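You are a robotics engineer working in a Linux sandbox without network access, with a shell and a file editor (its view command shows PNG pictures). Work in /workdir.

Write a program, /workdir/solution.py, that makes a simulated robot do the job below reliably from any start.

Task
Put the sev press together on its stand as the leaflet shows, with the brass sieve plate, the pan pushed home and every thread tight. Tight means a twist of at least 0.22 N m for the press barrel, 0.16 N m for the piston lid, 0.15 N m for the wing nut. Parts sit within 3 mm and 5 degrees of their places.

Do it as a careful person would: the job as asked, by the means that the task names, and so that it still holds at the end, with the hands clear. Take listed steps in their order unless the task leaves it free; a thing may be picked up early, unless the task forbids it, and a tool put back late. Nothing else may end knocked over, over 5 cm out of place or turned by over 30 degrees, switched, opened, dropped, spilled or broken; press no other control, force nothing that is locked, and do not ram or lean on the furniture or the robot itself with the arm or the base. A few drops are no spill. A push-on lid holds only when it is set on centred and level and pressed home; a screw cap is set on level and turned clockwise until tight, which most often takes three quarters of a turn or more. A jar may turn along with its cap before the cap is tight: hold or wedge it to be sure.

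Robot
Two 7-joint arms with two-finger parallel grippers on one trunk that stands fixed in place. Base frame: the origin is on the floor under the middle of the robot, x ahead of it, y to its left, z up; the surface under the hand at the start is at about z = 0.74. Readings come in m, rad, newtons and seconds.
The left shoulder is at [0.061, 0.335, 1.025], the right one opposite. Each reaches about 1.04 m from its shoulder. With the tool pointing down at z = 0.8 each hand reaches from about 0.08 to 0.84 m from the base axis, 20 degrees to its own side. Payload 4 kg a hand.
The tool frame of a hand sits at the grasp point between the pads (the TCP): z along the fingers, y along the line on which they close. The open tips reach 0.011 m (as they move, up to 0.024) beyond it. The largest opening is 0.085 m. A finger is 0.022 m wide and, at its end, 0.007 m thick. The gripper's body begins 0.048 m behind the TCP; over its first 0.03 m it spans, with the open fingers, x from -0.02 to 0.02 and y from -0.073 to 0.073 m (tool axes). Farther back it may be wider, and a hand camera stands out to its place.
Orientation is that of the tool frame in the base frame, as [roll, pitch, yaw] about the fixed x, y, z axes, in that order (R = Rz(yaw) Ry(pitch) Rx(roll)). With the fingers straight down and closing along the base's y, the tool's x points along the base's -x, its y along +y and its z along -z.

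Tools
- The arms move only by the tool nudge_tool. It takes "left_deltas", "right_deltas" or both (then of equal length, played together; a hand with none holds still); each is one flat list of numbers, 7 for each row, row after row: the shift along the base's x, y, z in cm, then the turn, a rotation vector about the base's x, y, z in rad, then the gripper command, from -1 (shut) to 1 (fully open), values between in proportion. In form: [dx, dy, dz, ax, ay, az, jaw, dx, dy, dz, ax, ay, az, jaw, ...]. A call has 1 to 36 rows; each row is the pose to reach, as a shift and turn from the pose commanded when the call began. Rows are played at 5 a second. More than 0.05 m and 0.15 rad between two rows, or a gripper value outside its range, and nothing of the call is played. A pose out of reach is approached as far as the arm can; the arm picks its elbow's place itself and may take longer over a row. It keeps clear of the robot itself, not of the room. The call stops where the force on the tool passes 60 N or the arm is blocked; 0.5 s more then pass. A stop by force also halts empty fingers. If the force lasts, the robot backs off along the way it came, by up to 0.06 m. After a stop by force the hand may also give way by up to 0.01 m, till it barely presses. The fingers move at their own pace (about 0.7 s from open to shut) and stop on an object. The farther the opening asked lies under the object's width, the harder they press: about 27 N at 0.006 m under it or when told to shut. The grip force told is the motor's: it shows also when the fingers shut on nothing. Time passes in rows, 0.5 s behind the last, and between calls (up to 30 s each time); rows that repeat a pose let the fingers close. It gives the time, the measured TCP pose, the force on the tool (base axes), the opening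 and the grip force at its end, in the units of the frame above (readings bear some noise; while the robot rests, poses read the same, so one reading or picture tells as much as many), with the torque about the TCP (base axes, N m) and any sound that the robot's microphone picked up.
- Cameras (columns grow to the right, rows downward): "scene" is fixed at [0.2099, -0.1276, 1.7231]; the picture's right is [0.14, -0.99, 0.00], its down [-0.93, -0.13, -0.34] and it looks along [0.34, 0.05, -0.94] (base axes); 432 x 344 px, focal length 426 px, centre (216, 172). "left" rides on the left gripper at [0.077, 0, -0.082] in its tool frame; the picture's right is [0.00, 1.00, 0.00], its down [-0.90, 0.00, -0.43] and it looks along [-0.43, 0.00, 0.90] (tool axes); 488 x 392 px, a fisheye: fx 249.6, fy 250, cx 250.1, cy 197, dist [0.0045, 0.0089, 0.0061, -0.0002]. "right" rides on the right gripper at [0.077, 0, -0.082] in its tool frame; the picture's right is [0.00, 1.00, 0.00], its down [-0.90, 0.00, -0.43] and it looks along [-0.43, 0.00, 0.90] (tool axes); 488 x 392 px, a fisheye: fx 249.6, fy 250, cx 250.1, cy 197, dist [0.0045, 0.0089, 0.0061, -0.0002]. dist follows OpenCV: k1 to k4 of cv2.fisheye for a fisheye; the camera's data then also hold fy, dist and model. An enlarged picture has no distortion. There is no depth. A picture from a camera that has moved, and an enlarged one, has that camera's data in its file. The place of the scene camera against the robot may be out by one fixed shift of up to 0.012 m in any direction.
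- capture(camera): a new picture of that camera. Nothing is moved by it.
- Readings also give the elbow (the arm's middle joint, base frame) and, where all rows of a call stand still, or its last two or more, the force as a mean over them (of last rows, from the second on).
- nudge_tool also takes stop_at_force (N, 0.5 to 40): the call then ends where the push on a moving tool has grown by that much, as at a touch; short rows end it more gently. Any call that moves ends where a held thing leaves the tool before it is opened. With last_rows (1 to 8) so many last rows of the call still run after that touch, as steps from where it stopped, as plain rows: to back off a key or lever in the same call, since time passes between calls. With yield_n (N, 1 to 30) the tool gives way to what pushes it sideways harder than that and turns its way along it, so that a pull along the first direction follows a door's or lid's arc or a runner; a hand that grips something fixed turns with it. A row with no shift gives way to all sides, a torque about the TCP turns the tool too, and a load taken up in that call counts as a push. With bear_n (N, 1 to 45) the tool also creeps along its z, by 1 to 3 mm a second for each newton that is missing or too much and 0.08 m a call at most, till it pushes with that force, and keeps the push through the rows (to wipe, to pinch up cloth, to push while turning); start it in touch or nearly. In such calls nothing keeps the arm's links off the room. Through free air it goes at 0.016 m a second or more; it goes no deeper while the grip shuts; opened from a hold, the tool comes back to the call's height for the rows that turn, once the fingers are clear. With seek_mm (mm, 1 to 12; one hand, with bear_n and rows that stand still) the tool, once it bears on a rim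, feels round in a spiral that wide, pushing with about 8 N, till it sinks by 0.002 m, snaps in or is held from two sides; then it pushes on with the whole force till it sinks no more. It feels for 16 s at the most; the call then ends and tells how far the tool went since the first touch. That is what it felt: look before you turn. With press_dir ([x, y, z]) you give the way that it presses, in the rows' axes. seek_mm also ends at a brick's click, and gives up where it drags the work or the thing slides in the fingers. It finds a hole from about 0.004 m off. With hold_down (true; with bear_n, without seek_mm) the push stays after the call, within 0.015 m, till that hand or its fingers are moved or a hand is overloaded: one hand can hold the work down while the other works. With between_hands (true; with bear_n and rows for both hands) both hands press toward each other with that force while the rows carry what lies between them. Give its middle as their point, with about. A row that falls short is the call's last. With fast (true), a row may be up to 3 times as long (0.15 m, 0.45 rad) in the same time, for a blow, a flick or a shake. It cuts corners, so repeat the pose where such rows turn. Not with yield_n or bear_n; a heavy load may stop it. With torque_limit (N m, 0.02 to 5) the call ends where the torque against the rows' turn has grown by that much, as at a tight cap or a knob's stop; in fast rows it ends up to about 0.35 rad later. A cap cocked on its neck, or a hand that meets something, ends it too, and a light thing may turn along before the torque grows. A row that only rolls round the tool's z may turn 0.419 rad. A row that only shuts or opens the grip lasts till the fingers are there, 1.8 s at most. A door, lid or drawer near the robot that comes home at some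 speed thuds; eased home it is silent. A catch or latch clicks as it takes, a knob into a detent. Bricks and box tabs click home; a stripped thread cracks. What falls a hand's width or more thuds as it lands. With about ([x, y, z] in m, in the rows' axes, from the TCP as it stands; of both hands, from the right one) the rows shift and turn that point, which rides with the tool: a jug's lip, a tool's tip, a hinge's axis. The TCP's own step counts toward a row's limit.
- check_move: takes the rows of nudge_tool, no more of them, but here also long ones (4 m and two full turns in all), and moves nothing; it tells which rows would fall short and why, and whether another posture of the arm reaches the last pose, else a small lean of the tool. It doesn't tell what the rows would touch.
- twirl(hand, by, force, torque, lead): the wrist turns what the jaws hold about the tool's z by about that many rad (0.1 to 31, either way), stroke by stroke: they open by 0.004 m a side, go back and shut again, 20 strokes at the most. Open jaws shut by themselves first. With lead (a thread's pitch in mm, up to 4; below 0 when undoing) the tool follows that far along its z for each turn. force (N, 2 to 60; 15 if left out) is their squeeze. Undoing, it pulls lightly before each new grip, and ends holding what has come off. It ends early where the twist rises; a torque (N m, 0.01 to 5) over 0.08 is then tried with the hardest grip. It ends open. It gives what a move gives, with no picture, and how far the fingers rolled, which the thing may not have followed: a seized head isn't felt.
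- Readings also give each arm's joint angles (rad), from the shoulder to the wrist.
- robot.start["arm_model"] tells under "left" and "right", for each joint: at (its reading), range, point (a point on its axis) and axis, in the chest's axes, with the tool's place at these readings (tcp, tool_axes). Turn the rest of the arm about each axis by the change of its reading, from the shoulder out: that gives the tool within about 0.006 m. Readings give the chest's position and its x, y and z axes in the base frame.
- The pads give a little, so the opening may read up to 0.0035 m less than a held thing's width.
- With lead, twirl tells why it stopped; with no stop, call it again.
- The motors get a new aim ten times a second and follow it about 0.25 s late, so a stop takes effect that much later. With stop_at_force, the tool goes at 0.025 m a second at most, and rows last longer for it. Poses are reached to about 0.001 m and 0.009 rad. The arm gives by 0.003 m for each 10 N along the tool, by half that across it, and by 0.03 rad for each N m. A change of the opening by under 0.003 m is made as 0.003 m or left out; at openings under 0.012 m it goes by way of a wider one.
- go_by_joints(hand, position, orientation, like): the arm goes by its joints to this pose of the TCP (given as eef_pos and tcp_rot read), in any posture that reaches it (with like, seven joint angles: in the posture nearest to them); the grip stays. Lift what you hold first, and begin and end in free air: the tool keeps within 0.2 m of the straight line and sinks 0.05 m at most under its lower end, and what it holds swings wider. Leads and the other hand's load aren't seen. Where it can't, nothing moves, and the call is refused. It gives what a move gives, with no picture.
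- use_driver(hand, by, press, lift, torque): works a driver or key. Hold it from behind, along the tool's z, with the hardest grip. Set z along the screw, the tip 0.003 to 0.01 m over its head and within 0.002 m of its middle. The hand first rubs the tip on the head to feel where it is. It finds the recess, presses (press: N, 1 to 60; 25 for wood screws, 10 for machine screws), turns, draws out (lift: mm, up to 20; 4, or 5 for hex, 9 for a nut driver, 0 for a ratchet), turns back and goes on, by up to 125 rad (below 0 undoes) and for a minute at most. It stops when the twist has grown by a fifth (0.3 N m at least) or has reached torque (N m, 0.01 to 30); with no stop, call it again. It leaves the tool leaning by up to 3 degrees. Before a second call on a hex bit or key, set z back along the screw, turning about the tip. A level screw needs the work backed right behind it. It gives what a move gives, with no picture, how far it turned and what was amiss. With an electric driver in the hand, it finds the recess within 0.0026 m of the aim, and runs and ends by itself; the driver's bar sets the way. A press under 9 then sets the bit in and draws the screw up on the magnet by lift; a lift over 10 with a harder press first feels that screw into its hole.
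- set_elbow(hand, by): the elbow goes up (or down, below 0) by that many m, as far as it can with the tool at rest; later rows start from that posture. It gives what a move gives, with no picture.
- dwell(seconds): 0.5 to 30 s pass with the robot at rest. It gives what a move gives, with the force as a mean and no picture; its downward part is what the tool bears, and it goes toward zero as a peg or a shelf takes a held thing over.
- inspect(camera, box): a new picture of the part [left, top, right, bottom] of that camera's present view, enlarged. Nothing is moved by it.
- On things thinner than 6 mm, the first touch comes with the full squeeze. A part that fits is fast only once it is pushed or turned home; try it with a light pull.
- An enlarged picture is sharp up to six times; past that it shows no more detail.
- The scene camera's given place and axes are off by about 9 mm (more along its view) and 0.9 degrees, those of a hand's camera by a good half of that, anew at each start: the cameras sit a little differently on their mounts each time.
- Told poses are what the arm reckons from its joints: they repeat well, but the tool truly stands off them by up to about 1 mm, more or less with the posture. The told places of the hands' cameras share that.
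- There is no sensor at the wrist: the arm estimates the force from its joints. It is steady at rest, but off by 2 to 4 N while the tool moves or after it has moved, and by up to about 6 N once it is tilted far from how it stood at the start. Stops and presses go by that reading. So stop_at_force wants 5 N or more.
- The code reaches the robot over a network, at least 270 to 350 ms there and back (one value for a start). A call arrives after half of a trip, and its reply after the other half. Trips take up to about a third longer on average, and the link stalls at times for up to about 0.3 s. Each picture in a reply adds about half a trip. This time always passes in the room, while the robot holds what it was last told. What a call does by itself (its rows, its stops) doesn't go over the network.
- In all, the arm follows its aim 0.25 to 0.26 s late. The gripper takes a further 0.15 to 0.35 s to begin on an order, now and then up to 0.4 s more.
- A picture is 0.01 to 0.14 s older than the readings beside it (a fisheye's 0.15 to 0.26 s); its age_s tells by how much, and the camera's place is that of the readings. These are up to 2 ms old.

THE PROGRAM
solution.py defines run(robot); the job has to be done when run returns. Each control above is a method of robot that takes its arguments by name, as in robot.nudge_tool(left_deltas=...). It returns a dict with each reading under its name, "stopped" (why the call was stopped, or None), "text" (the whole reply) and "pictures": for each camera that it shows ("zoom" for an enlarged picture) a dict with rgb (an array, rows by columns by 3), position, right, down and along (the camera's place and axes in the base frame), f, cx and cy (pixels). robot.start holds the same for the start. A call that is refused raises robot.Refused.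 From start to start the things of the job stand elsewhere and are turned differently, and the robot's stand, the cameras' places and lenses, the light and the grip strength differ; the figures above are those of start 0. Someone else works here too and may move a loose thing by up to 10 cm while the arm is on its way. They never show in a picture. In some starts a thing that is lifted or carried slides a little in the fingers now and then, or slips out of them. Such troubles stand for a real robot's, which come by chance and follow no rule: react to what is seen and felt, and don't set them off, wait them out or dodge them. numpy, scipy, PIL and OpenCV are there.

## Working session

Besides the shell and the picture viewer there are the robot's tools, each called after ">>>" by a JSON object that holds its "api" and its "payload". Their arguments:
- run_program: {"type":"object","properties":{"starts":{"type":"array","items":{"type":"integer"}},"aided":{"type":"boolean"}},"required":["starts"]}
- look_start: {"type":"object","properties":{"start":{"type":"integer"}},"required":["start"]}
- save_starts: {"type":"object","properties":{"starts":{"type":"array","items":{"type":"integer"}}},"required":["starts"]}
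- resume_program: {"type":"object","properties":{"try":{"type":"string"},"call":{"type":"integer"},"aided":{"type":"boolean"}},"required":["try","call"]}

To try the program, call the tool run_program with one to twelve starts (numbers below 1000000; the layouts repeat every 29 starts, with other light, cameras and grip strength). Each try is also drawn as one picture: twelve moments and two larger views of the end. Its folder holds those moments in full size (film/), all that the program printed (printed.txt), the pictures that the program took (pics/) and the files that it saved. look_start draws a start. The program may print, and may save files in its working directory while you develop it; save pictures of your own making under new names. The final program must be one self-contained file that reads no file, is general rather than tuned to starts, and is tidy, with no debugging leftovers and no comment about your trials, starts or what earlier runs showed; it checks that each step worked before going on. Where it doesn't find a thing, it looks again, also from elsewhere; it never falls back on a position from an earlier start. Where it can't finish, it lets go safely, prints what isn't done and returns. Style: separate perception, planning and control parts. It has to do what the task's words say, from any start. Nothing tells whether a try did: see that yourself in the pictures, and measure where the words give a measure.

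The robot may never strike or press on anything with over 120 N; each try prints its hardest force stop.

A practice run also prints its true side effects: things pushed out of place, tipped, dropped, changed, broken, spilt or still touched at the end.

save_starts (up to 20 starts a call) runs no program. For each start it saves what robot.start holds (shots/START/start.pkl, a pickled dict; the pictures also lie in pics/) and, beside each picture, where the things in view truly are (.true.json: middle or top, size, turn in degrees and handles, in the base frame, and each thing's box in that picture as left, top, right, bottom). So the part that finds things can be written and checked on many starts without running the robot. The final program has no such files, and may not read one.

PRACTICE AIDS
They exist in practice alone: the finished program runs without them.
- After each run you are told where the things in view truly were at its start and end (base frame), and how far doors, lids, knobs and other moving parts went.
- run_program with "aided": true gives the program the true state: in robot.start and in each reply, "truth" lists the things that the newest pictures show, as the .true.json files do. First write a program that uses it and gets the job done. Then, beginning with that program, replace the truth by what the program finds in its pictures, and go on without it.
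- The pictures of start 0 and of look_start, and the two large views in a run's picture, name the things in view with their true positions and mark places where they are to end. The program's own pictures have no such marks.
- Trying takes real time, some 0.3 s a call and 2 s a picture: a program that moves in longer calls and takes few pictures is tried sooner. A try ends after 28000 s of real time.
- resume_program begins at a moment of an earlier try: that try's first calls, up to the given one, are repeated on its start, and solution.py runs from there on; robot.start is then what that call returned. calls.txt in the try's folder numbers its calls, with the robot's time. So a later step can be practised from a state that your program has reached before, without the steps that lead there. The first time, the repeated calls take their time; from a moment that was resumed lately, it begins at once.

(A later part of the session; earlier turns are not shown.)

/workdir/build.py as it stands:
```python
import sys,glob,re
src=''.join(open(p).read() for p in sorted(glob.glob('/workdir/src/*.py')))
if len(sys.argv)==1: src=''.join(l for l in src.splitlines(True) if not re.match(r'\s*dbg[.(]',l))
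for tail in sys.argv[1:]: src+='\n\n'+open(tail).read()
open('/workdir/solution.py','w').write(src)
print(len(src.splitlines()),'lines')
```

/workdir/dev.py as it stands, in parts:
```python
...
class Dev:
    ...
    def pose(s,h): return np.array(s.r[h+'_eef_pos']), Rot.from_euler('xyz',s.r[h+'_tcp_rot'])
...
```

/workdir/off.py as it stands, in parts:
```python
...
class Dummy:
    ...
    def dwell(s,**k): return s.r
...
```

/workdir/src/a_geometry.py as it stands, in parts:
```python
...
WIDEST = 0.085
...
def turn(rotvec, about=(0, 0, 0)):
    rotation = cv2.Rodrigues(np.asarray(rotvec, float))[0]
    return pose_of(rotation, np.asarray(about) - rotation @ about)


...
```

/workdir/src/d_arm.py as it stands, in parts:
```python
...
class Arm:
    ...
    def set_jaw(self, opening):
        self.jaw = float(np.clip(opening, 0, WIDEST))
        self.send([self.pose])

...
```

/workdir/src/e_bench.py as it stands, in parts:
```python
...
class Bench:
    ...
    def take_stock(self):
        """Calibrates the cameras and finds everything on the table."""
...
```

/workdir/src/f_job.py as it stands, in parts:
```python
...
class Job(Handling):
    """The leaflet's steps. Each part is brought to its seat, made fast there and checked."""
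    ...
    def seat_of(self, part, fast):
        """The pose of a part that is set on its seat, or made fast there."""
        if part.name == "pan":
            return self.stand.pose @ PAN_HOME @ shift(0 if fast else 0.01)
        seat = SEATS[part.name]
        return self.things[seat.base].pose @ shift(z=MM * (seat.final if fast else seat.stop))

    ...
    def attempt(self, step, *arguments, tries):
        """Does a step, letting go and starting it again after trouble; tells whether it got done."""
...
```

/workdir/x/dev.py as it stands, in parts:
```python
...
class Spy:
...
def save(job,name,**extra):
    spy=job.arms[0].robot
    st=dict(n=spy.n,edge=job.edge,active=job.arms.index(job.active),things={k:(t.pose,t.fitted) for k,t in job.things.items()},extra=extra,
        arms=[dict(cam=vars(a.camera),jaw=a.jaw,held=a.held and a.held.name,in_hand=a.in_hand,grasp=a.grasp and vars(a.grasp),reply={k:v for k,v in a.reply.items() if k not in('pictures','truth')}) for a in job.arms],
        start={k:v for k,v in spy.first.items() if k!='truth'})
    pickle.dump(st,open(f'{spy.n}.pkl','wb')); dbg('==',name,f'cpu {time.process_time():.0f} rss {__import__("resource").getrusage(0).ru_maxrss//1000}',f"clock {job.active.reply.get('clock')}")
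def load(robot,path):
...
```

View /workdir/v/a.png

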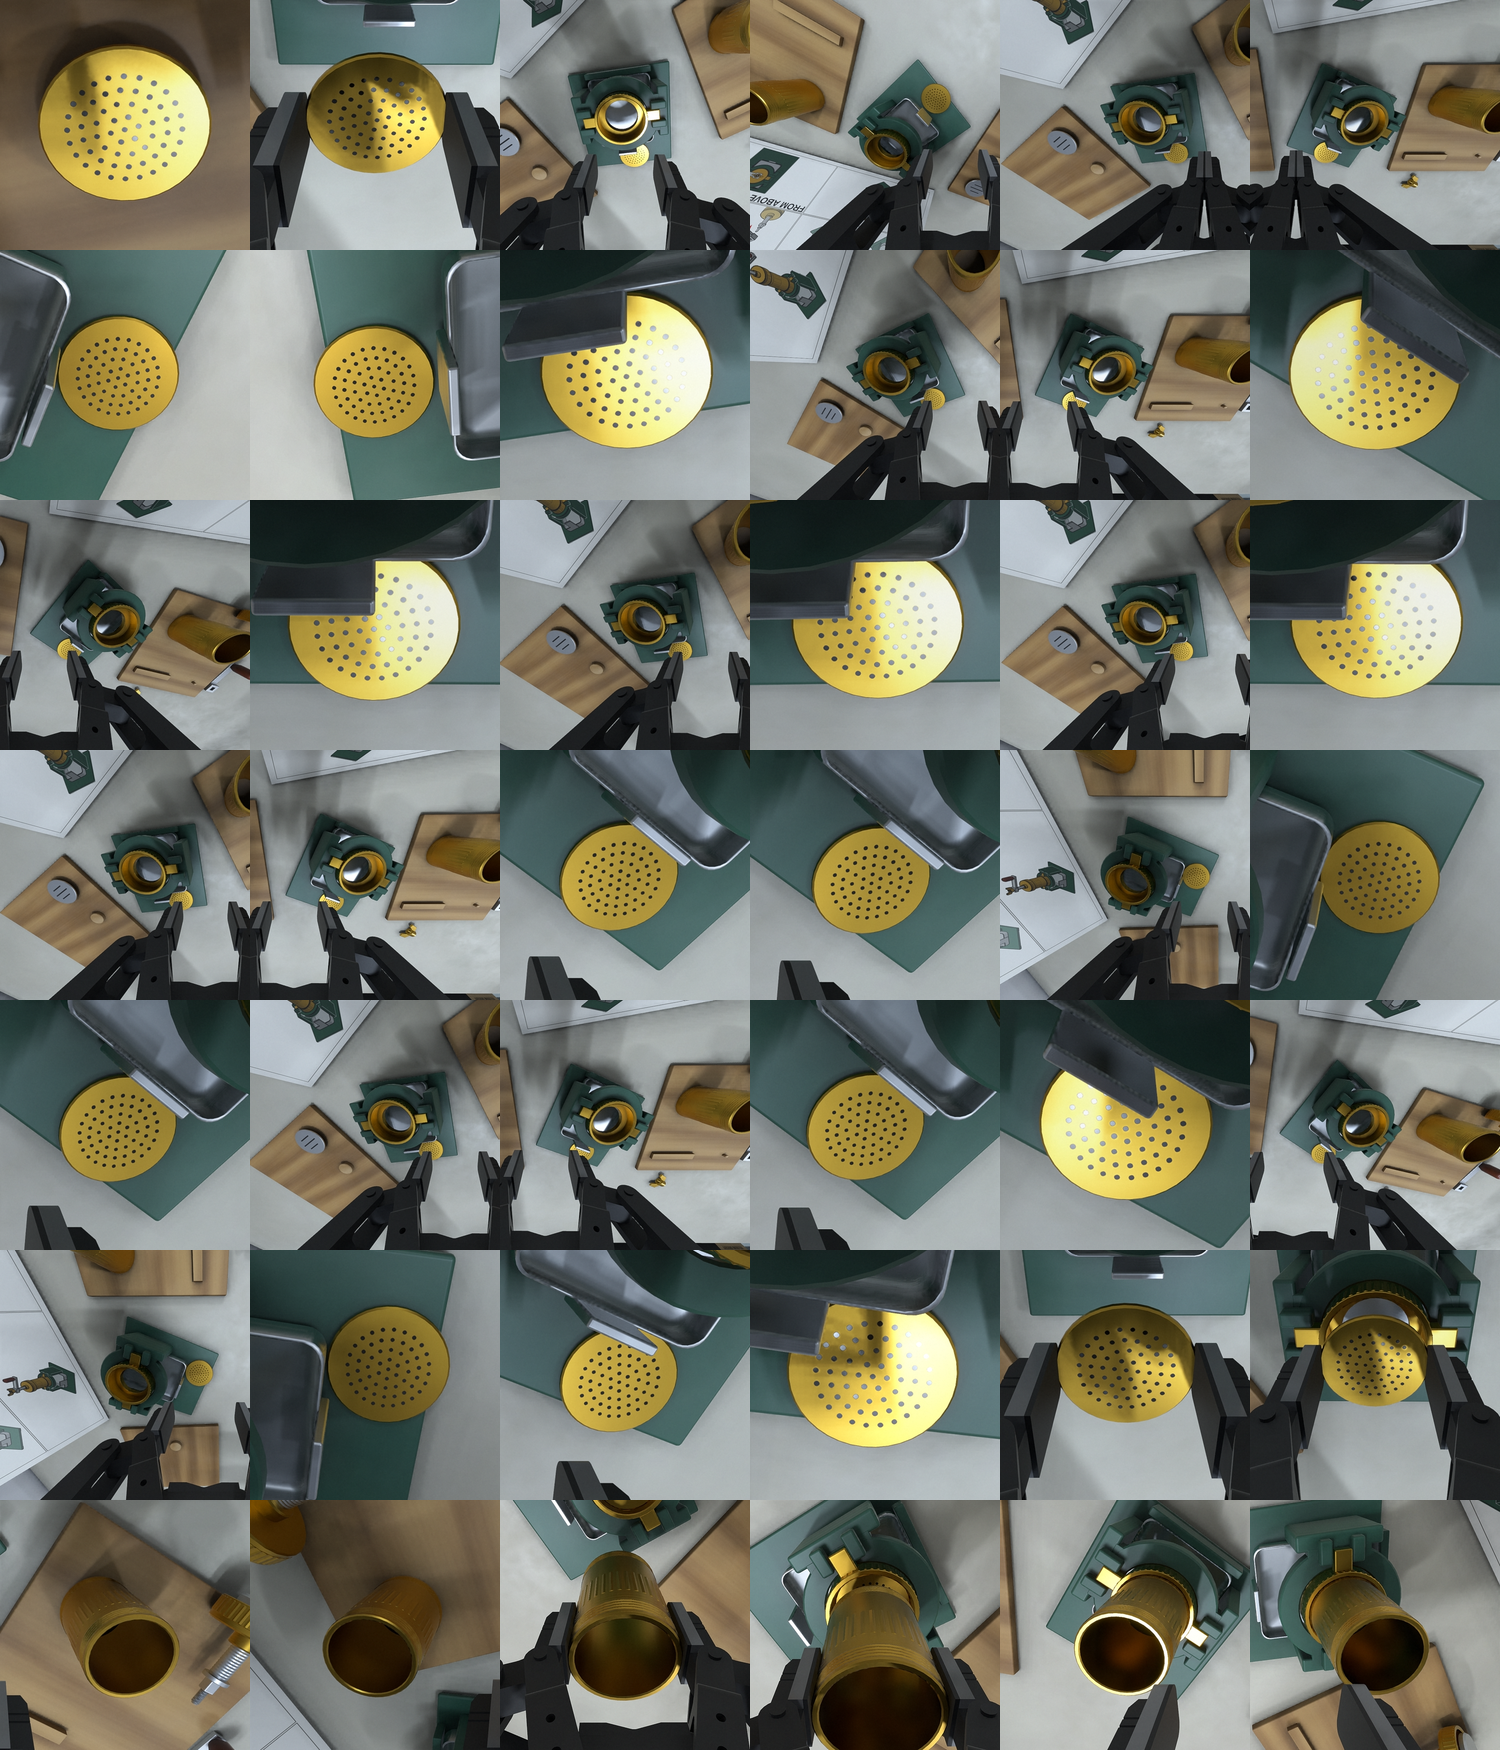

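```bash
cd /workdir && cat src/c_tasks.py
```

```text
SLANTS = (35, 45, 55, 65, 90, 115, 125, 135, 145, 180)
APPROACH = 0.045
ASIDE = -1
LAYOVERS = {"cup": (180,), "barrel": (90,), "lid": (90,), "crank": (90,), "wing nut": (90, 145)}


@dataclass
class Pinch:
    """A family of pinches (mm, degrees): the heading of the closing line, the width along it and a
    point on it; the tool's leans about it; how far the tips may reach past the point; the greatest
    lean with which the part can be fitted. In a grounded pinch the tips have to touch the floor."""
    bearing: float
    width: float
    point: tuple
    leans: tuple
    depths: tuple
    fit_lean: float = -1
    cost: float = 0.0
    grounded: bool = False


PINCHES = {
    "pan": [Pinch(0, 3.4, (51.7, 0, 32), (0, 15, 30), (12, 8, 4), 30)],
    "cup": [Pinch(90, 58.1, (0, 0, 19), (0, 15, 30), (6, 4, 2), 30),
            Pinch(65, 58.1, (0, 0, 19), (0, 15), (6, 4), 15, 0.3),
            Pinch(115, 58.1, (0, 0, 19), (0, 15), (6, 4), 15, 0.3),
            Pinch(90, 58.1, (0, 0, 14), (35, 45), (8, 4), cost=0.3),
            Pinch(90, 58.1, (0, 0, 9), (135, 180), (6, 4), cost=0.3)],
    "sieve plate": [Pinch(0, 49.4, (0, 0, 1.35), (0, 12, 24), (3.5, 2.6), 24),
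                    Pinch(0, 49.4, (0, 0, 1.35), (0,), (0.7,), 0, 1.0, grounded=True)],
    "barrel": [Pinch(0, 50.0, (0, 0, 55), (0,), (16, 8), 0),
               Pinch(0, 50.0, (0, 0, 40), SLANTS, (12, 6)),
               Pinch(0, 50.0, (0, 0, 58), SLANTS[:5], (10,), cost=0.4),
               Pinch(0, 50.0, (0, 0, 20), SLANTS[2:], (10,), cost=0.4)],
    "lid": [Pinch(0, 59.4, (0, 0, 17), (0,), (3,), 0),
            Pinch(0, 59.4, (0, 0, 13.6), SLANTS, (10, 7, 4))],
    "crank": [Pinch(90, 19.6, (0, 0, 5.5), (0, 15, 30), (3.5, 1.5, -0.5), 30),
              Pinch(0, 17.4, (62, 0, 23), (0, *SLANTS), (7, 4), cost=0.3),
              Pinch(90, 17.4, (62, 0, 23), (0, 20), (10,), cost=0.5)],
    "wing nut": [Pinch(0, 35.6, (0, 0, 13), (0, 15), (9, 5), 15),
                 Pinch(0, 35.6, (0, 0, 14), (45, 135, 150, 180), (5,), cost=0.5),
                 Pinch(0, 35.4, (0, 0, 15), (120,), (3.5,), grounded=True),
                 *[Pinch(roll, 35.4, (0, 0, 15), (80, 90), (6,), grounded=True) for roll in (0, 9, -9, 17, -17)]],
}


@dataclass(eq=False)
class Grasp:
    """A pinch: the tool's pose in the thing's frame and the width between the pads. A rough one
    serves only to put the thing aside, as the thing may turn in the fingers."""
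    tool: np.ndarray
    width: float
    cost: float
    fits: bool = False
    grounded: bool = False
    rough: bool = False

    def at(self, poses):
        """The tool's poses on the thing; a little high where the floor is to be found by touch."""
        return shift(z=0.8 * MM * self.grounded) @ poses @ self.tool


def contact_length(shape, tool, width):
    """The length over which the shorter of the two pads touches the shape, were it a little off."""
    x, y, z = apply(inverse(tool), shape.points).T
    under = (np.abs(x) < 0.010) & (np.abs(tip_reach(width) - 0.0195 - z) < 0.018)
    touches = [under & (side * y > width / 2 - 0.8 * MM) for side in (1, -1)]
    return min(np.hypot(np.ptp(x[touch]), np.ptp(z[touch])) if touch.any() else 0.0 for touch in touches)


def fingers_clear(shape, tool, width):
    return gap_between((finger_shape(width + 0.004), tool), (shape, np.eye(4)), MM) > 0.6 * MM


@functools.lru_cache(maxsize=None)
def grasps_of(thing):
    grasps = []
    for pinch in PINCHES[thing.name]:
        bearing, width = np.radians(pinch.bearing), pinch.width * MM
        for lean, depth in itertools.product({side * lean for lean in pinch.leans for side in (1, -1)}, pinch.depths):
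            tool = (shift(*np.array(pinch.point) * MM) @ turn(level(bearing) * np.radians(lean))
                    @ turn(Z * (bearing + np.pi / 2)) @ DOWN @ shift(z=depth * MM - tip_reach(width)))
            length = 5 * MM if pinch.grounded else contact_length(thing.shape, tool, width)
            if length > 1.2 * MM and fingers_clear(thing.shape, tool, width):
                fits = abs(lean) <= pinch.fit_lean
                cost = pinch.cost + 2 * MM / length + 0.025 * (max(pinch.depths) - depth) + 0.01 * abs(lean) * fits
                for side in (tool, tool @ turn(Z * np.pi)):
                    blocks_view = fits and apply(inverse(side), thing.shape.centre)[0] > 0.015 and thing.name == "crank"
                    grasps.append(Grasp(side, width, cost + 0.6 * blocks_view, fits, pinch.grounded))
    return grasps


def rough_grasps(thing):
    """Pinches from above for a thing as it lies, the better the more squarely the pads meet it."""
    points = apply(thing.pose, thing.shape.points) - thing.centre
    grasps = []
    for bearing, lean in itertools.product(np.arange(18) * np.pi / 18, (0, 0.3, -0.3)):
        axes = turn(Z * bearing) @ DOWN @ turn(Y * lean)
        x, y, z = (points @ axes[:3, :3]).T
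        found = []
        for offset, tip in itertools.product(np.arange(x.min(), x.max(), 0.003),
                                             np.arange(z.max() - MM, z.min() + 0.004, -0.002)):
            firm = (np.abs(x - offset) < 0.0095) & (z < tip - 0.002) & (z > tip - 0.035)
            near = (np.abs(x - offset) < 0.0125) & (z < tip + MM)
            if firm.sum() < 8 or np.ptp(y[near]) > WIDEST - 0.012:
                continue
            pads = [np.column_stack([x, z])[firm & (side * y > (side * y[firm]).max() - 0.7 * MM)] for side in (1, -1)]
            skew = np.linalg.norm(pads[0][:, None] - pads[1], axis=-1).min() / max(np.ptp(y[firm]), MM)
            margin = tip - max(pad[:, 1].min() for pad in pads)
            slope = np.ptp(y[near]) - np.ptp(y[firm])
            cost = 3 * skew + 150 * slope + 25 * abs(offset) + 0.003 / min(margin, 0.01)
            if cost < 3:
                found.append((cost, offset, tip, (y[near].max() + y[near].min()) / 2, np.ptp(y[near])))
        for cost, offset, tip, middle, width in sorted(found)[:6]:
            tool = inverse(thing.pose) @ shift(*thing.centre) @ axes @ shift(offset, middle, tip - tip_reach(width))
            if fingers_clear(thing.shape, tool, width):
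                grasps += [Grasp(tool @ turn(Z * flip), width, 0.5 + cost, rough=True) for flip in (0, np.pi)]
    return grasps


@dataclass
class Move:
    """Which arm takes a thing, how, and the poses along which the thing is then set down."""
    arm: object
    grasp: Grasp
    source: np.ndarray
    opening: float
    way: np.ndarray
    cost: float


def lowest_point(tools, opening):
    return (tools[..., 2, :3] @ hand_shape(opening).corners.T).min(axis=-1) + tools[..., 2, 3]


def posture_cost(kinematics, tools, width, back=APPROACH, least_slack=0.002):
    """What it costs to have the tool at each pose and to back off from it: infinite out of reach
    or in the table."""
    slack = np.minimum(kinematics.slack(tools), kinematics.slack(tools @ shift(z=-back)) + 0.003)
    cost = (12 * np.maximum(0.03 - slack, 0) + 0.04 * np.abs(kinematics.roll(tools))
            + 0.6 * (1 + tools[..., 2, 2]) ** 2 + 0.5 * np.abs(tools[..., 2, 1]))
    return np.where((slack > least_slack) & (lowest_point(tools, width) > TABLE + 0.4 * MM), cost, np.inf)


def stroke_cost(kinematics, strokes, width, least_slack=0.002):
    """The same for rows of poses, which count as infinite where the wrist would have to unwind."""
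    smooth = np.abs(np.diff(kinematics.roll(strokes), axis=1)).max(axis=1) < 2
    return np.where(smooth, posture_cost(kinematics, strokes, width, 0.0, least_slack).max(axis=1), np.inf)


@dataclass
class Surroundings:
    """What a hand has to mind: floors, which the fingers may come very near, other obstacles, the
    table's front edge, and the tool poses at which a pinch has missed."""
    arms: list
    floors: list
    obstacles: list
    edge: float
    misses: list

    @property
    def best_spot(self):
        return np.array([max(self.edge + 0.18, 0.4), 0.0])

    def mistrust(self, tools):
        """What it costs that pinches like these have missed before: infinite after two misses."""
        offsets = (inverse(miss) @ tools for miss in self.misses)
        count = sum((np.linalg.norm(offset[:, :3, 3], axis=1) < 0.006) & (np.abs(offset[:, 1, 1]) > 0.85)
                    & (offset[:, 2, 2] > 0.99) for offset in offsets)
        return np.where(count > 1, np.inf, 2.0 * count)

    def crowding(self, arm, tools, opening):
        """What it costs to have the hand at these poses: infinite where it is too near to things."""
        hands = [(hand_shape(opening), tool) for tool in tools]
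        forearms = [arm.kinematics.forearm(tools[k]) for k in {0, len(tools) - 1}]
        parked = [(hand_shape(WIDEST), other.rest) for other in self.arms if other is not arm]
        gap = 3 * clearance(hands, self.floors, 0.003)
        gap = clearance(hands, self.obstacles + parked, gap, floor=0)
        gap = clearance(forearms, self.floors + self.obstacles + parked, gap + 0.006) - 0.006
        return 1.5 * (1 - gap / 0.009) ** 2 if gap > 1.2 * MM else np.inf

    def best_stroke(self, strokes, opening, prices=0.0):
        """The arm and the row of tool poses that suit best, or None."""
        strokes = np.array(strokes)
        options = [(cost, arm, stroke) for arm in self.arms
                   for cost, stroke in zip(stroke_cost(arm.kinematics, strokes, opening, -0.003) + prices, strokes)]
        least, best = np.inf, None
        for cost, arm, stroke in sorted(options, key=lambda option: option[0]):
            if cost < least:
                cost += self.crowding(arm, stroke, opening)
                if cost < least:
                    least, best = cost, (arm, stroke)
        return best

    def free_spots(self, radius, headroom):
        """Spots with so much room round them, and higher up with so much for a hand."""
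        disc = Shape([tube(radius / MM, (1, 90), PAPER), tube(max(radius, headroom) / MM, (90, 260), PAPER)], 8.0)
        spots = [shift(*(self.best_spot + (x, 0.08 * k)), TABLE) for x in (-0.05, 0, 0.05) for k in range(-5, 6)]
        return [spot for spot in spots if clearance([(disc, spot)], self.floors + self.obstacles, floor=0) > 0]


def rested(thing, pose):
    """The pose into which a thing rocks when it is let go on the table."""
    if angle_between(pose[:3, 2], Z) < thing.rock + 0.1:
        pose = turn(swing(pose[:3, 2], Z), apply(pose, thing.shape.centre)) @ pose
    pose = laid_flat(thing, pose)
    return shift(z=TABLE - thing.shape.lowest(pose)) @ pose


class Planner:
    """Finds how to bring one thing to its seat, setting it down on the way where it must.

    Each of the ways is a row of poses that ends at the seat. stops counts the set-downs of a plan;
    with ASIDE the thing is merely put on a free spot as it lies.
    """

    def __init__(self, thing, room, ways=()):
        self.thing, self.room, self.ways = thing, room, np.array(ways)
        self.known = {}

    def next_move(self):
        """The first move of the shortest plan, and how often that plan sets the thing down."""
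        for stops in range(4 if self.seat_in_reach() else 0):
            move = self.move(self.thing.pose, stops)
            if move:
                return move, stops
        return None, None

    def seat_in_reach(self):
        return len(self.ways) and any(self.recall(self.delivery, arm, grasp, 0)[1] is not None
                                      for arm in self.room.arms for grasp in grasps_of(self.thing) if grasp.fits)

    def recall(self, method, *arguments):
        key = (method.__name__, *(a.tobytes() if isinstance(a, np.ndarray) else a for a in arguments))
            self.known[key] = method(*arguments)

    def stagings(self, stops, bearing):
        """Ways down onto free spots of the table: upright at the last stop, also lying before. A thing
        that rights itself may be let go tipped about the pinch, which runs along the bearing. A thing
        that is put aside stays as it lies, unless a small turn rights it."""
        thing = self.thing
        tilts = {0.0, thing.rock, *np.radians(LAYOVERS.get(thing.name, ()) * (stops > 1))}
        rests = [turn(X * tilt) @ turn(-Z * bearing) for tilt in sorted(tilts | {-tilt for tilt in tilts}, key=abs)]
        if stops == ASIDE:
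            righting = swing(thing.pose[:3, 2], Z)
            excess = np.linalg.norm(righting) - thing.rock
            rests = [turn(unit(righting) * excess * (0 < excess < 0.6)) @ pose_of(thing.pose[:3, :3])]
        rests = [rest @ shift(*-thing.shape.centre) for rest in rests]
        spots = self.room.free_spots(thing.shape.radius + 0.03, 0.095 * (stops == ASIDE))
        poses = [spot @ turn(Z * k * np.pi / 6) @ shift(z=-thing.shape.lowest(rest)) @ rest
                 for rest in rests for spot in spots for k in range(12)]
        return np.array([[shift(z=0.025) @ pose, pose] for pose in poses]).reshape(-1, 2, 4, 4)

    def access(self, arm, grasp, pose, outward=(0.0, 0.015, 0.03, APPROACH)):
        """The cost and the opening with which the hand can come at, or leave, the thing."""
        tool = grasp.at(pose)
        best, closed = (np.inf, None), self.room.crowding(arm, [tool], grasp.width)
        for extra, penalty in ((0.022, 0.0), (0.013, 0.15), (0.008, 0.5)):
            if closed + penalty < best[0]:
                opening = min(grasp.width + extra, WIDEST)
                cost = self.room.crowding(arm, [tool @ shift(z=-back) for back in outward], opening)
                best = min(best, (max(cost, closed) + penalty, opening), key=lambda entry: entry[0])
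        return best

    def way_costs(self, arm, grasp, stops):
        """The ways for this grasp and what each costs. Where the hand would meet the table first, a
        thing that rocks is let go a little higher."""
        bearing = round(wrap(heading(grasp.tool[:, 1]), np.pi), 2) if self.thing.rock and stops > 0 else 0
        ways = self.recall(self.stagings, stops, bearing).copy() if stops else self.ways
        prices = 0.0
        if stops:
            ends = ways[:, -1]
            most = 0.005 * (stops > 1 and self.thing.rock > 0)
            drops = np.clip(TABLE + MM - lowest_point(ends @ grasp.tool, grasp.width), 0, most)
            ends[:, 2, 3] += drops
            remote = np.linalg.norm(ends[:, :2, 3] - self.room.best_spot, axis=1)
            prices = 0.5 * (remote + np.abs(ends[:, 2, 1] * ends[:, 2, 2])) + 50 * drops
        tools = ways @ grasp.tool
        tools = np.concatenate([tools, tools[:, -1:] @ shift(z=-min(APPROACH, self.thing.shape.radius))], axis=1)
        return ways, stroke_cost(arm.kinematics, tools, grasp.width) + prices

    def delivery(self, arm, grasp, stops):
        """The cost and the way of setting the thing down from this grasp so that the plan can go on."""
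        ways, costs = self.recall(self.way_costs, arm, grasp, stops)
        best = (np.inf, None)
        for k in np.argsort(costs)[:40]:
            if costs[k] >= best[0] - 0.25:
                break
            cost = costs[k] + max(self.room.crowding(arm, ways[k] @ grasp.tool, grasp.width),
                                  self.access(arm, grasp, ways[k][-1], (0.0, APPROACH))[0])
            if cost < best[0] and stops > 0:
                onward = self.recall(self.move, rested(self.thing, ways[k][-1]), stops - 1)
                cost = cost + 0.1 * onward.cost if onward else np.inf
            best = min(best, (cost, ways[k]), key=lambda entry: entry[0])
        return best

    def move(self, pose, stops):
        """The cheapest move from this pose in a plan with so many stops, or None."""
        sources = pose[None] if stops == ASIDE else self.thing.twins(pose)
        grasps = rough_grasps(self.thing) if stops == ASIDE else grasps_of(self.thing)
        options = []
        for arm, grasp in itertools.product(self.room.arms, grasps):
            if stops or grasp.fits:
                tools = grasp.at(sources)
                costs = posture_cost(arm.kinematics, tools, grasp.width) + grasp.cost + self.room.mistrust(tools)
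                if grasp.grounded:
                    costs[(np.abs(tools[:, 2, 1]) > 0.08) | (tools[:, 2, 2] > -0.95)] = np.inf
                if np.isfinite(costs).any():
                    onward = self.recall(self.way_costs, arm, grasp, stops)[1].min(initial=np.inf)
                    options += [(cost + onward, cost, arm, grasp, source) for cost, source in zip(costs, sources)]
        best = None
        for bound, cost, arm, grasp, source in sorted(options, key=lambda option: option[0]):
            limit = best.cost - 0.15 if best else np.inf
            if bound >= limit:
                break
            access, opening = self.recall(self.access, arm, grasp, source)
            if bound + access < limit:
                onward, way = self.recall(self.delivery, arm, grasp, stops)
                if cost + access + onward < limit:
                    best = Move(arm, grasp, source, opening, way, cost + access + onward)
        return best


@dataclass
class Seat:
    """Where a part goes, in mm over its base's origin: at the end, when it is merely set on, and
    when it is lined up above; with the turns (degrees) in which it may go on."""
    base: str
    final: float
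    stop: float
    hover: float
    turns: tuple = tuple(range(0, 360, 15))


SEATS = {"cup": Seat("stand", 56.3, 56.3, 86, (90, 270)),
         "sieve plate": Seat("cup", 8, 31, 40),
         "barrel": Seat("cup", 10.5, 17, 36),
         "lid": Seat("barrel", 57.3, 63.3, 87.5),
         "crank": Seat("lid", 58, 58, 93, (0, 90, 180, 270)),
         "wing nut": Seat("lid", 69, 75, 87)}
PAN_HOME = shift(0.008, 0, 0.0075)
HIGHEST_WORK = 0.245


def ways_down(seat, base):
    return [[base @ shift(z=height * MM) @ turn(Z * np.radians(angle)) for height in (seat.hover, seat.stop)]
            for angle in seat.turns]


def along_lugs(ways, stand):
    """Of the crank's ways, those that leave it near the line of the cup's lugs, where its weight
    does least to tip the press."""
    return [way for way in ways if abs(way[-1][:3, 0] @ stand[:3, 1]) > 0.68]


def pan_ways(pan, stand, others):
    """Clear ways in under the ring, from level to nose first, that end a little short of home."""
    ways = []
    for pitch in np.radians((0, 18, 35)):
        outside = 50 + 18 * np.sin(pitch)
        noses = ((outside, 82, 1), (outside, 13, 1), (25, 12.5, 0.9), (0, 10.5, 0.62), (-25, 9.5, 0.28), (-32, 9, 0))
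        way = [stand @ shift(x * MM, 0, z * MM) @ turn(-Y * pitch * share) @ shift(0.05) for x, z, share in noses]
        if clearance([(pan, pose) for pose in way], others) > 0.002:
            ways.append(way)
    return ways


def pushes(home):
    """Strokes in which the side of the shut fingers pushes the pan home by its tab."""
    strokes = []
    for lean, tilt, flip in itertools.product((0, 0.17, 0.35), (0, 0.3, -0.3), (0, np.pi)):
        below = 0.016 if lean or tilt else 0.032
        tool = (shift(0.0534, 0, 0.042) @ turn(-Y * lean) @ turn(X * tilt, (0, 0, -0.008))
                @ shift(0.011, 0, tip_reach(0) - below) @ turn(Z * flip) @ DOWN)
        strokes.append([home @ shift(x, 0, z) @ tool for x, z in ((0.02, 0.04), (0.02, 0), (0, 0))])
    return strokes


def plunges(place, height, opening, back, leans=(0,)):
    """Strokes that bring the fingertips down the axis of a place to a height, in any turn."""
    tools = [place @ shift(z=height) @ turn(Z * angle) @ DOWN @ turn(Y * lean) @ shift(z=-tip_reach(opening))
             for angle in np.arange(12) * np.pi / 6 for lean in leans]
    return [[tool @ shift(z=-back), tool] for tool in tools]


def stand_shift(stand, arms, others, enough):
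    """A short clear slide of the stand that brings its top well into reach; zero if there is
    enough slack already."""
    def slack(step):
        tool = shift(*(stand.pose[:3, 3] + step + HIGHEST_WORK * Z)) @ DOWN
        return min(0.012, max(arm.kinematics.slack(tool, any_roll=True) for arm in arms))

    stay = np.zeros(3)
    steps = [length * level(np.pi + angle) for length in (0.02, 0.03, 0.04, 0.049)
             for angle in (0, 0.15, -0.15, 0.3, -0.3, 0.45, -0.45, 0.7, -0.7, 1.0, -1.0)]
    room = min(0.005, clearance([stand.body], others, floor=0) - MM)
    steps = [step for step in steps if slack(stay) < min(enough, slack(step))
             and clearance([(stand.shape, shift(*step) @ stand.pose)], others, floor=0) > room]
    return max(steps, key=slack, default=stay)


def drags(stand, step):
    """Strokes that take the stand by its ring and slide it, and prices for how they would twist it."""
    strokes, prices = [], []
    for angle, flip in itertools.product(np.radians((0, 25, -25, 180, 155, -155)), (1, -1)):
        tool = stand @ shift(*(0.0362 * level(angle) + 0.076 * Z)) @ turn(Z * (angle + flip * np.pi / 2)) @ DOWN
        strokes.append([shift(z=0.04) @ tool, tool, shift(*step) @ tool])
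        prices.append(20 * abs(np.cross(tool[:3, 3] - apply(stand, 0.02 * X), unit(step))[2]))
    return strokes, np.array(prices)
```

```bash
cd /workdir && cat src/a_things.py; cat x/dev.py; ls x; cat off.py
```

```text
def stand_shape():
    prisms = [box((-50, 105), (-70, 70), (3, 7.5), GREEN, rounding=1.2),
              box((20, 30), (-5, 5), (0, 3), GREEN),
              tube(45, (55.7, 66), GREEN, bore=29.4, rounding=0.8),
              box((-48.8, -42.2), (-41.7, 41.7), (7.5, 28.5), GREEN, rounding=1.0)]
    for side in (1, -1):
        prisms += [box((-29.7, 29.7), (side * 42.2, side * 53.7), (7.5, 66), GREEN, rounding=1.2),
                   box((-22.3, 22.3), (side * 36, side * 44), (55.7, 66), GREEN, rounding=1.0)]
        prisms += [box((end * 6.7, end * 14.9), (side * 33, side * 50), (66, 74.1), GREEN, rounding=1.2)
                   for end in (1, -1)]
    return Shape(prisms, 3.0)


def pan_shape():
    inner = rectangle((-48.7, 48.7), (-39.2, 39.2), 7.2)
    return Shape([Prism(rectangle((-50, 50), (-40.5, 40.5), 8.5), (3, 18), STEEL, inner, rounding=0.3),
                  Prism(rectangle((-49, 49), (-39.5, 39.5), 7.5), (0, 3.2), STEEL, rounding=3.0),
                  box((50, 53.4), (-13, 13), (6.4, 42), STEEL)], 2.5)


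def cup_shape():
    lugs = [box((side * 27, side * 42.8), (-5.9, 5.9), (10, 17.9), BRASS, rounding=0.6) for side in (1, -1)]
    return Shape([tube(29.05, (7, 24), BRASS, bore=25.8, rounding=0.8),
                  tube(28.7, (0, 8), BRASS, bore=19)] + lugs)


def plate_shape(material):
    return Shape([tube(24.7, (0, 2.7), material, rounding=0.8)], 1.5)


def barrel_shape():
    return Shape([tube(25, (0, 75), BRASS, bore=22.5, rounding=0.8)])


def board_shape(half, fittings=()):
    return Shape([box((-half, half), (-half, half), (0, 10), WOOD, rounding=1.0), *fittings], 5.0)


def railed_board_shape():
    return board_shape(100, [box((-66, -54), (5, 85), (10, 17), WOOD), tube(2.8, (10, 17), WOOD, centre=(-60, -60))])


def leaflet_shape():
    lean = turn(Y * 0.47)
    return Shape([box((-2, 0), (-210, 210), (0, 297), PAPER, frame=lean)], 6.0)


def spindle_prisms():
    """The top of the lid's spindle: the collar, the square for the crank and the stud for the nut."""
    return [tube(9, (54.9, 58), STEEL),
            box((-3.9, 3.9), (-3.9, 3.9), (58, 67.4), STEEL, rounding=0.2),
            tube(3, (67.4, 79.5), STEEL, rounding=1.2)]


def lid_shape():
    return Shape([tube(21, (0, 9), STEEL, rounding=1.5),
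                  tube(29.7, (5.8, 21.5), BRASS, rounding=1.5),
                  tube(10.1, (21.5, 30.6), BRASS, rounding=0.8),
                  tube(6.1, (30.6, 54.9), STEEL), *spindle_prisms()], 1.5)


def crank_shape():
    hole = rectangle((-4.7, 4.7), (-4.7, 4.7))
    return Shape([box((-9.8, 9.8), (-9.8, 9.8), (0, 11), STEEL, hole=hole),
                  box((9, 69.8), (-6.5, 6.5), (0, 5.2), STEEL),
                  tube(8.7, (8, 38.3), RED, centre=(62, 0), rounding=4.0)], 1.5)


def nut_shape():
    wing = [(7, 2.4), (17, 8.4), (17.8, 20.8), (11.2, 20.8), (7, 12.4)]
    wings = [Prism(wing, (-2, 2), BRASS, frame=turn(Z * side) @ turn(X * np.pi / 2)) for side in (0, np.pi)]
    return Shape([tube(7.6, (0, 11.7), BRASS, bore=3.1, rounding=0.8)] + wings, 1.0)


@dataclass(eq=False)
class Thing:
    """A thing on the table. match is the agreement with pictures that a true pose reaches; folds
    counts its like turns about z (0: round); tilts are the turns from upright in which it can
    rest (degrees, about x and then about its own z); lift is how high above the table it may rest;
    from a tilt of rock it rights itself."""
    name: str
    shape: Shape
    colour: int
    match: float
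    folds: int = 1
    tilts: tuple = ()
    lift: float = 0.02
    rock: float = 0.0
    pose: np.ndarray = None
    fitted: bool = False

    @property
    def body(self):
        return self.shape, self.pose

    @property
    def centre(self):
        return apply(self.pose, self.shape.centre)

    def rests(self):
        """Each way to rest on z = 0 over the origin, with the share of a turn after which it repeats."""
        rests = []
        for tilt, roll in np.radians(((0, 0), *self.tilts)):
            pose = turn(X * tilt) @ turn(Z * roll) @ shift(*-self.shape.centre)
            turns = 1 if abs(pose[2, 2]) < 0.999 else 1 / self.folds if self.folds else 0
            rests.append((shift(z=-self.shape.lowest(pose)) @ pose, turns))
        return rests

    def twins(self, pose):
        """The poses that the thing's symmetry makes the same as this one."""
        if not self.folds:
            pose = pose @ turn(Z * (heading(pose[2]) - np.pi / 2))
        count = self.folds or 24
        return np.array([pose @ turn(Z * 2 * np.pi * k / count) for k in range(count)])

    def turn_between(self, a, b):
        """The least turn between two poses, allowing for the thing's symmetry."""
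        tilt = swing(a[:3, 2], b[:3, 2])
        spin = heading((inverse(turn(tilt) @ a) @ b)[:3, 0])
        return np.hypot(np.linalg.norm(tilt), wrap(spin, 2 * np.pi / self.folds) if self.folds else 0)


def press_things():
    return [Thing("stand", stand_shape(), GREEN, 0.40, lift=0),
            Thing("large board", board_shape(110), WOOD, 0.40, 4, lift=0),
            Thing("small board", railed_board_shape(), WOOD, 0.40, 4, lift=0),
            Thing("leaflet", leaflet_shape(), PAPER, 0.35, lift=0),
            Thing("pan", pan_shape(), STEEL, 0.41),
            Thing("cup", cup_shape(), BRASS, 0.48, 2, ((180, 0), (90, 0)), rock=1.15),
            Thing("sieve plate", plate_shape(BRASS), BRASS, 0.57, 0),
            Thing("slot plate", plate_shape(STEEL), STEEL, 0.60, 0),
            Thing("barrel", barrel_shape(), BRASS, 0.39, 0, ((90, 0), (180, 0))),
            Thing("crank", crank_shape(), RED, 0.39, 1, ((90, 0), (-90, 0))),
            Thing("lid", lid_shape(), BRASS, 0.37, 0, ((90, 0), (115, 0))),
            Thing("wing nut", nut_shape(), BRASS, 0.47, 2, ((90, 18), (90, -18), (120, 0), (180, 0)), rock=0.45)]


def tip_reach(opening):
    """How far the fingertips stand beyond the TCP; they swing forward as they close."""
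    return 0.0244 - 0.0572 + np.sqrt(0.0572 ** 2 - (opening / 2 - 0.0051) ** 2)


def pad_prisms(opening):
    half, tip = opening / 2 / MM, tip_reach(opening) / MM
    face = rectangle((-11, 11), (tip - 37.5, tip), 3.0)
    return [Prism(face, sorted((side * half, side * (half + 6.7))), BLACK, frame=turn(X * np.pi / 2), rounding=0.3)
            for side in (1, -1)]


@functools.lru_cache(maxsize=None)
def gripper_shapes(millimetres):
    half, tip = millimetres / 2, tip_reach(millimetres * MM) / MM
    fingers = pad_prisms(millimetres * MM) + [box((-20, 20), (-30, 30), (-85, -48), BLACK)]
    link = [(half + 1, tip - 39), (7, -62), (7, -85), (60 + half / 4, -92 + (42 - half) / 2.2),
            (61 + half / 4, -72 + (42 - half) / 2.2), (half + 33, tip - 38), (half + 14, tip - 36)]
    link = cv2.convexHull(np.float32(link))[:, 0]
    for side in (1, -1):
        fingers += [box((-7.5, 7.5), (side * (half + 6), side * (half + 14)), (tip - 40, tip - 6), BLACK),
                    Prism(link, (-19.5, 19.5), BLACK, frame=turn(Z * side * np.pi / 2) @ turn(X * np.pi / 2))]
    wrist = [Prism(circle(43, sides=12), (-140, -78), BLACK),
             Prism(circle(56, sides=12), (-310, -138), BLACK),
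             box((-63, -36), (-29, 29), (-135, -78), BLACK),
             box((36, 88), (-52, 52), (-176, -131), BLACK),
             box((-20, 20), (-20, 20), (-34, 3), BLACK, frame=shift(0.077, 0, -0.079) @ turn(-Y * 0.445))]
    return Shape(fingers, 6.0), Shape(fingers + wrist, 6.0)


def finger_shape(opening):
    """The part of the hand that its own camera sees."""
    return gripper_shapes(int(round(np.clip(opening, 0, WIDEST) / MM)))[0]


def hand_shape(opening):
    return gripper_shapes(int(round(np.clip(opening, 0, WIDEST) / MM)))[1]


import pickle,sys,time,os,traceback,builtins
np.set_printoptions(suppress=True,precision=4,linewidth=200)
LOG=open('log.txt','a',buffering=1)
def print(*a,**k):
    builtins.print(*a,**k); builtins.print('>>',*a,file=LOG)
NAMES={'stand':'press stand','large board':'cup and plate board','small board':'barrel board','leaflet':'press leaflet','pan':'catch pan','cup':'lugged cup','sieve plate':'brass sieve plate','slot plate':'steel slot plate','barrel':'press barrel','lid':'piston lid','crank':'crank','wing nut':'wing nut'}
class Spy:
    job=None
    def __init__(s,robot): s.robot=robot; s.start=robot.start; s.n=0; s.Refused=robot.Refused; s.truth={t['name']:t for t in robot.start.get('truth') or []}; dbg.spy=s; s.busy=set()
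    def __getattr__(s,n):
        f=getattr(s.robot,n)
        if not callable(f): return f
        def g(**k):
            try: r=f(**k)
            finally: s.n+=1
            s.last=r
            if s.job:
                for a in s.job.arms:
                    if a.held: s.busy.add(NAMES[a.held.name])
            for t in r.get('truth') or []:
                o=s.truth.get(t['name']); s.truth[t['name']]=t
                if o and t['name'] not in s.busy and np.linalg.norm(np.subtract(o['centre'],t['centre']))>.006: dbg('MOVED',t['name'],np.subtract(t['centre'],o['centre']),'yaw',o['yaw'],t['yaw'],'tilt',o['tilt'],t['tilt'])
                s.busy.discard(t['name'])
            return r
        return g
def save(job,name,**extra):
    spy=job.arms[0].robot
    st=dict(n=spy.n,edge=job.edge,active=job.arms.index(job.active),things={k:(t.pose,t.fitted) for k,t in job.things.items()},extra=extra,
        arms=[dict(cam=vars(a.camera),jaw=a.jaw,held=a.held and a.held.name,in_hand=a.in_hand,grasp=a.grasp and vars(a.grasp),reply={k:v for k,v in a.reply.items() if k not in('pictures','truth')}) for a in job.arms],
        start={k:v for k,v in spy.first.items() if k!='truth'})
    pickle.dump(st,open(f'{spy.n}.pkl','wb')); dbg('==',name,f'cpu {time.process_time():.0f} rss {__import__("resource").getrusage(0).ru_maxrss//1000}',f"clock {job.active.reply.get('clock')}")
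def load(robot,path):
    st=pickle.load(open(path,'rb')); spy=Spy(robot); spy.start=spy.first=st['start']; spy.n=st['n']; job=spy.job=Job(spy)
    for k,(p,f) in st['things'].items(): job.things[k].pose,job.things[k].fitted=p,f
    for a,d in zip(job.arms,st['arms']):
        vars(a.camera).update(d['cam']); a.jaw=d['jaw']; a.held=d['held'] and job.things[d['held']]; a.in_hand=d['in_hand']; a.reply=d['reply']; a.grasp=d.get('grasp') and Grasp(**d['grasp'])
    job.active=job.arms[st['active']]; job.edge=st.get('edge') or job.things['small board'].pose[0,3]-.385
    r=spy.dwell(seconds=.5)
    for a in job.arms: a.reply=r
    return job,st['extra']
def fresh(robot):
    spy=Spy(robot); spy.first=robot.start; spy.job=Job(spy); return spy.job
def draw(view,items,name,sc=1.5):
    im=cv2.resize(view.raw,None,fx=sc,fy=sc,interpolation=cv2.INTER_CUBIC)
    for k,(shape,pose) in enumerate(items[:1]):
        e=shape.seen_from(apply(inverse(pose),view.eye))
        e=e.take(view.sees(apply(pose,e.points),items[:k]+items[k+1:]))
        for u,o,c in zip((view.project(apply(pose,e.points))+0.5)*sc-0.5,e.outline,e.contour):
            cv2.circle(im,(int(u[0]*16),int(u[1]*16)),12,(255,0,255) if o else (0,200,255) if c else (255,60,0),-1,cv2.LINE_AA,4)
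    cv2.imwrite(name+'.jpg',im[...,::-1])
def dbg(*a,views=(),items=()):
    out=[]; first=None; spy=dbg.spy; th=spy.job and next((spy.job.things[x] for x in a if isinstance(x,str) and x in spy.job.things),None)
    c=th.shape.centre if th else np.zeros(3)
    for x in a:
        if isinstance(x,np.ndarray) and x.shape==(4,4):
            if first is None:
                first=x; out.append(f'at{(apply(x,c)*1e3).round().astype(int)} tilt{np.degrees(angle_between(x[:3,2],Z)):.0f} yaw{np.degrees(heading(x[:,0])):.0f}')
                t=th and spy.truth.get(NAMES[th.name])
                if t: out.append(f"err{((apply(x,c)-t['centre'])*1e3).round().astype(int)} T{t['tilt']},{t['yaw']:.0f}")
            else: out.append(f'd{((apply(first,c)-apply(x,c))*1e3).round(1)} {np.degrees(th.turn_between(first,x) if th else 0):.1f}deg')
        elif isinstance(x,np.ndarray): out.append(str((x*1e3).round(1) if np.abs(x).max()<.15 else x.round(2)))
        elif isinstance(x,Move):
            lean=lambda p:np.degrees(angle_between((p@x.grasp.tool)[:3,2],-Z)); out.append(f'{x.arm.side} c{x.cost:.1f} lean {lean(x.source):.0f}>{lean(x.way[0]):.0f} w{x.grasp.width*1e3:.0f} o{x.opening*1e3:.0f}')
        elif isinstance(x,(float,np.floating)): out.append(f'{x*1e3:.1f}mm' if abs(x)<.09 else f'{x:.2f}')
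        elif x is not None: out.append(str(x)[:300 if a[0]=='seek' else 90])
    builtins.print(spy.n,*out,file=LOG)
    for k,v in enumerate(views): draw(v,list(items),f'v{spy.n}_{a[0].replace(" ","")}{k}')
dbg.save=save
dbg.fault=lambda t: isinstance(t,Trouble) or print('FAULT',traceback.format_exc())
def say(arm,tag=''):
    print(tag,'pos',(arm.pose[:3,3]*1e3).round(1),'F',arm.reading('contact_force'),'T',arm.reading('ft_torque'),'open',arm.opening,'|',arm.reply['stopped'])
def run(robot):
    job=fresh(robot); job.work(); save(job,'end')
dev.py
e1.py
e2.py
e3.py
e4.py
e5.py
e6.py
e7.py
e8.py
e9.py
fit.py
gather.py
n1.py
n10.py
n2.py
n3.py
n4.py
n5.py
n6.py
n7.py
n8.py
n9.py
u1.py
from lib import *
exec(open('/workdir/x/dev.py').read())
class Dummy:
    Refused=KeyError
    def __init__(s,st): s.start=st['start']; s.r=dict(st['arms'][0]['reply']); s.r.update({k:v for k,v in st['arms'][1]['reply'].items() if k.startswith('right')})
    def dwell(s,**k): return s.r
def offline(path): return load(Dummy(pickle.load(open(path,'rb'))),path)[0]
import json
import glob
def oldview(job,d,n):
    calls=[int(l.split()[0]) for l in open(d+'/calls.txt') if l.split()[-1] in('inspect','capture')]
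    pics=sorted((f for f in glob.glob(d+'/pics/*.json') if '/000_' not in f),key=lambda f:int(f.split('/')[-1].split('_')[0]))
    if len(calls)!=len(pics): print('count',len(calls),len(pics))
    f=pics[calls.index(n)]; p=json.load(open(f)); p['rgb']=cv2.imread(f[:-4]+'png')[...,::-1].copy()
    return lambda arm,opening=.07: View(p,job.arms[arm].camera,opening)
```

>>> {"api": "save_starts", "payload": {"starts": [100]}}

```text
shots/100: start.pkl, pics/000_scene.true.json, pics/000_right.true.json, pics/000_left.true.json
```

```bash
cd /workdir && cat x/u1.py; cat lg.py; cat > x/r1.py <<'EOF'
def run(robot):
    first=pickle.load(open('/workdir/shots/100/start.pkl','rb'))
    spy=Spy(robot); spy.start=spy.first=first; spy.n=208; job=spy.job=Job(spy)
    r=spy.dwell(seconds=.5)
    for a in job.arms: a.reply=r; a.jaw=a.opening
    for a in job.arms: a.set_jaw(WIDEST)
    find=job.find
    def f(t):
        if t.name in('pan','cup'):
            t.pose=job.seat_of(t,True)
            if t.name=='cup': t.pose=t.pose@turn(Z*np.pi/2)
            t.fitted=True
        else: find(t)
    job.find=f
    job.take_stock(); job.find=find
    save(job,'stock')
    job.attempt(job.install,job.things['sieve plate'],tries=3)
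    save(job,'end')
EOF
python build.py x/dev.py x/r1.py
```

```text
def flip(job,deg):
    cup=job.things['cup']; room=job.room(cup); job.locate(cup)
    G=grasps_of(cup); old=[g.fits for g in G]
    for g in G: g.fits=abs(np.degrees(angle_between(g.tool[:3,2],-Z))-45)<1
    ways=[]
    for spot in room.free_spots(.08,0):
        for k in range(12):
            for s in (1,-1):
                r=turn(Z*k*np.pi/6)@turn(Y*s*np.radians(deg))@shift(*-cup.shape.centre)
                p=spot@shift(z=-cup.shape.lowest(r))@r; ways.append([shift(z=.025)@p,p])
    m=Planner(cup,room,ways).move(cup.pose,0)
    if m is None:
        for g,o in zip(G,old): g.fits=o
        print('no move'); return False
    for g,o in zip(G,old): g.fits=o
    job.pick(cup,m); job.set_down(m.arm,m.way); return True
def run(robot):
    job,_=load(robot,'/workdir/runs/047_start34/130.pkl')
    cup=job.things['cup']
    if not flip(job,112):
        job.make_room(cup,False); flip(job,112)
    save(job,'flipped')
    job.attempt(job.install,cup,tries=5)
    save(job,'end')
import sys,re,glob
run=sys.argv[1]; ctx=int(sys.argv[2]) if len(sys.argv)>2 else 2
for f in sorted(glob.glob(f'runs/{run}*/log.txt'),key=lambda f:int(f.split('start')[1].split('/')[0])):
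    L=open(f).read().splitlines(); keep=set()
    for i,l in enumerate(L):
        if l.startswith('>>') and 'assembled' not in l: keep|=set(range(max(0,i-ctx),i+1))
        if re.match(r'\d+ (MOVED|short|seek|drag) ',l) and not ('wing nut' in l and re.search(r'tilt 2\d 0',l)): keep.add(i)
    print('#####',f.split('/')[1],L[-1][:80])
    last=-1
    for i in sorted(keep):
        if '== ' in L[i] and 'trouble' not in L[i]: continue
        print(('' if i==last+1 else '- ')+L[i][:150]); last=i
2620 lines
```

>>> {"api": "resume_program", "payload": {"try": "053_start100", "call": 208, "aided": true}}

```text
start 100: the program ran to its end; ended at 855 s after 115 calls; force stops 0; side effects: none; picture: runs/055_start100/film.png
truly, at the start (base frame, m): press stand middle [0.625, 0.042, 0.777], turned -113.0 degrees; catch pan middle [0.679, 0.331, 0.771], turned -151.0 degrees; lugged cup middle [0.555, 0.331, 0.762], turned -34.0 degrees; brass sieve plate middle [0.605, 0.215, 0.759], turned -87.0 degrees; crank middle [0.572, -0.298, 0.759], turned -3.0 degrees; press barrel middle [0.651, -0.13, 0.787], turned -90.0 degrees; piston lid middle [0.674, -0.218, 0.779], turned -177.0 degrees; wing nut middle [0.473, -0.139, 0.747], turned 151.0 degrees; barrel board middle [0.606, -0.18, 0.748], turned -90.0 degrees; cup and plate board middle [0.612, 0.276, 0.749], turned -87.0 degrees; steel slot plate middle [0.68, 0.219, 0.759], turned -87.0 degrees
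truly, at the end (base frame, m): press stand middle [0.611, 0.04, 0.777], turned -112.0 degrees; catch pan middle [0.627, 0.034, 0.769], turned -112.0 degrees; lugged cup middle [0.637, 0.029, 0.808], turned -112.0 degrees; brass sieve plate middle [0.637, 0.028, 0.805], turned -110.0 degrees; crank middle [0.572, -0.298, 0.759], turned -3.0 degrees; press barrel middle [0.651, -0.13, 0.787], turned -90.0 degrees; piston lid middle [0.674, -0.218, 0.779], turned -177.0 degrees; wing nut middle [0.473, -0.139, 0.747], turned 151.0 degrees; steel slot plate middle [0.68, 0.219, 0.759], turned -87.0 degrees; barrel board middle [0.606, -0.18, 0.748], turned -90.0 degrees; press leaflet middle [0.871, -0.048, 0.873], turned -82.0 degrees; cup and plate board middle [0.612, 0.276, 0.749], turned -87.0 degrees
Trouble: the sieve plate has slipped out.
```

```bash
cd /workdir && cat runs/055_start100/log.txt | cut -c1-170 | tail -32
```

```text
267 examine sieve plate 0.77 at[552  55 749] tilt0 yaw3 err[-1 -1  0] T0,-104
272 examine slot plate 0.70 at[679 219 759] tilt0 yaw-1 err[-1  0  0] T0,-87
277 examine barrel 0.53 at[ 651 -130  787] tilt0 yaw-3 err[0 0 0] T0,-90
283 examine crank 0.44 at[ 571 -298  760] tilt0 yaw-3 err[-1  0  1] T0,-3
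287 examine lid 0.48 at[ 674 -217  780] tilt90 yaw-85 err[0 1 1] T90,-177
291 examine wing nut 0.52 at[ 472 -139  748] tilt91 yaw151 err[-1  0  1] T90,151
291 == stock cpu 66 rss 302 clock 774.3
295 examine sieve plate 0.77 at[552  56 750] tilt0 yaw11 err[-1  0  1] T0,-104 d[-0.1  0.6  0.9] 0.0deg
295 plan sieve plate 0 left c1.2 lean 0>0 w49 o71
301 hover sieve plate 1.27 at[553  56 750] tilt0 yaw62 err[0 0 1] T0,-104 d[ 0.7 -0.5 -0.5] 0.1deg
303 grip 48.5mm 49.4mm [ 1.1 -0.6  2.4]
306 in hand sieve plate at[574  62 850] tilt1 yaw67 err[ 0  0 -1] T1,-100 d[-0.7  0.1 -1. ] 0.2deg
308 base cup 1.17 0.47 at[637  30 808] tilt0 yaw-112 err[0 0 0] T0,-112 d[0.7 0.4 0.1] 0.1deg
310 descend -7.4mm [ 0.8  0.8 -0.5] stopped in row 21 (left hand): the held thing left the tool; the commanded pose is now the
>> Trouble: the sieve plate has slipped out.
310 == trouble cpu 69 rss 302 clock 821.8
317 examine stand 0.54 at[611  40 776] tilt0 yaw158 err[ 0  0 -1] T0,-112 d[-0.2 -0.1 -0.2] 0.1deg
322 plate depth 1.0mm
323 == end cpu 69 rss 302 clock 854.6
```

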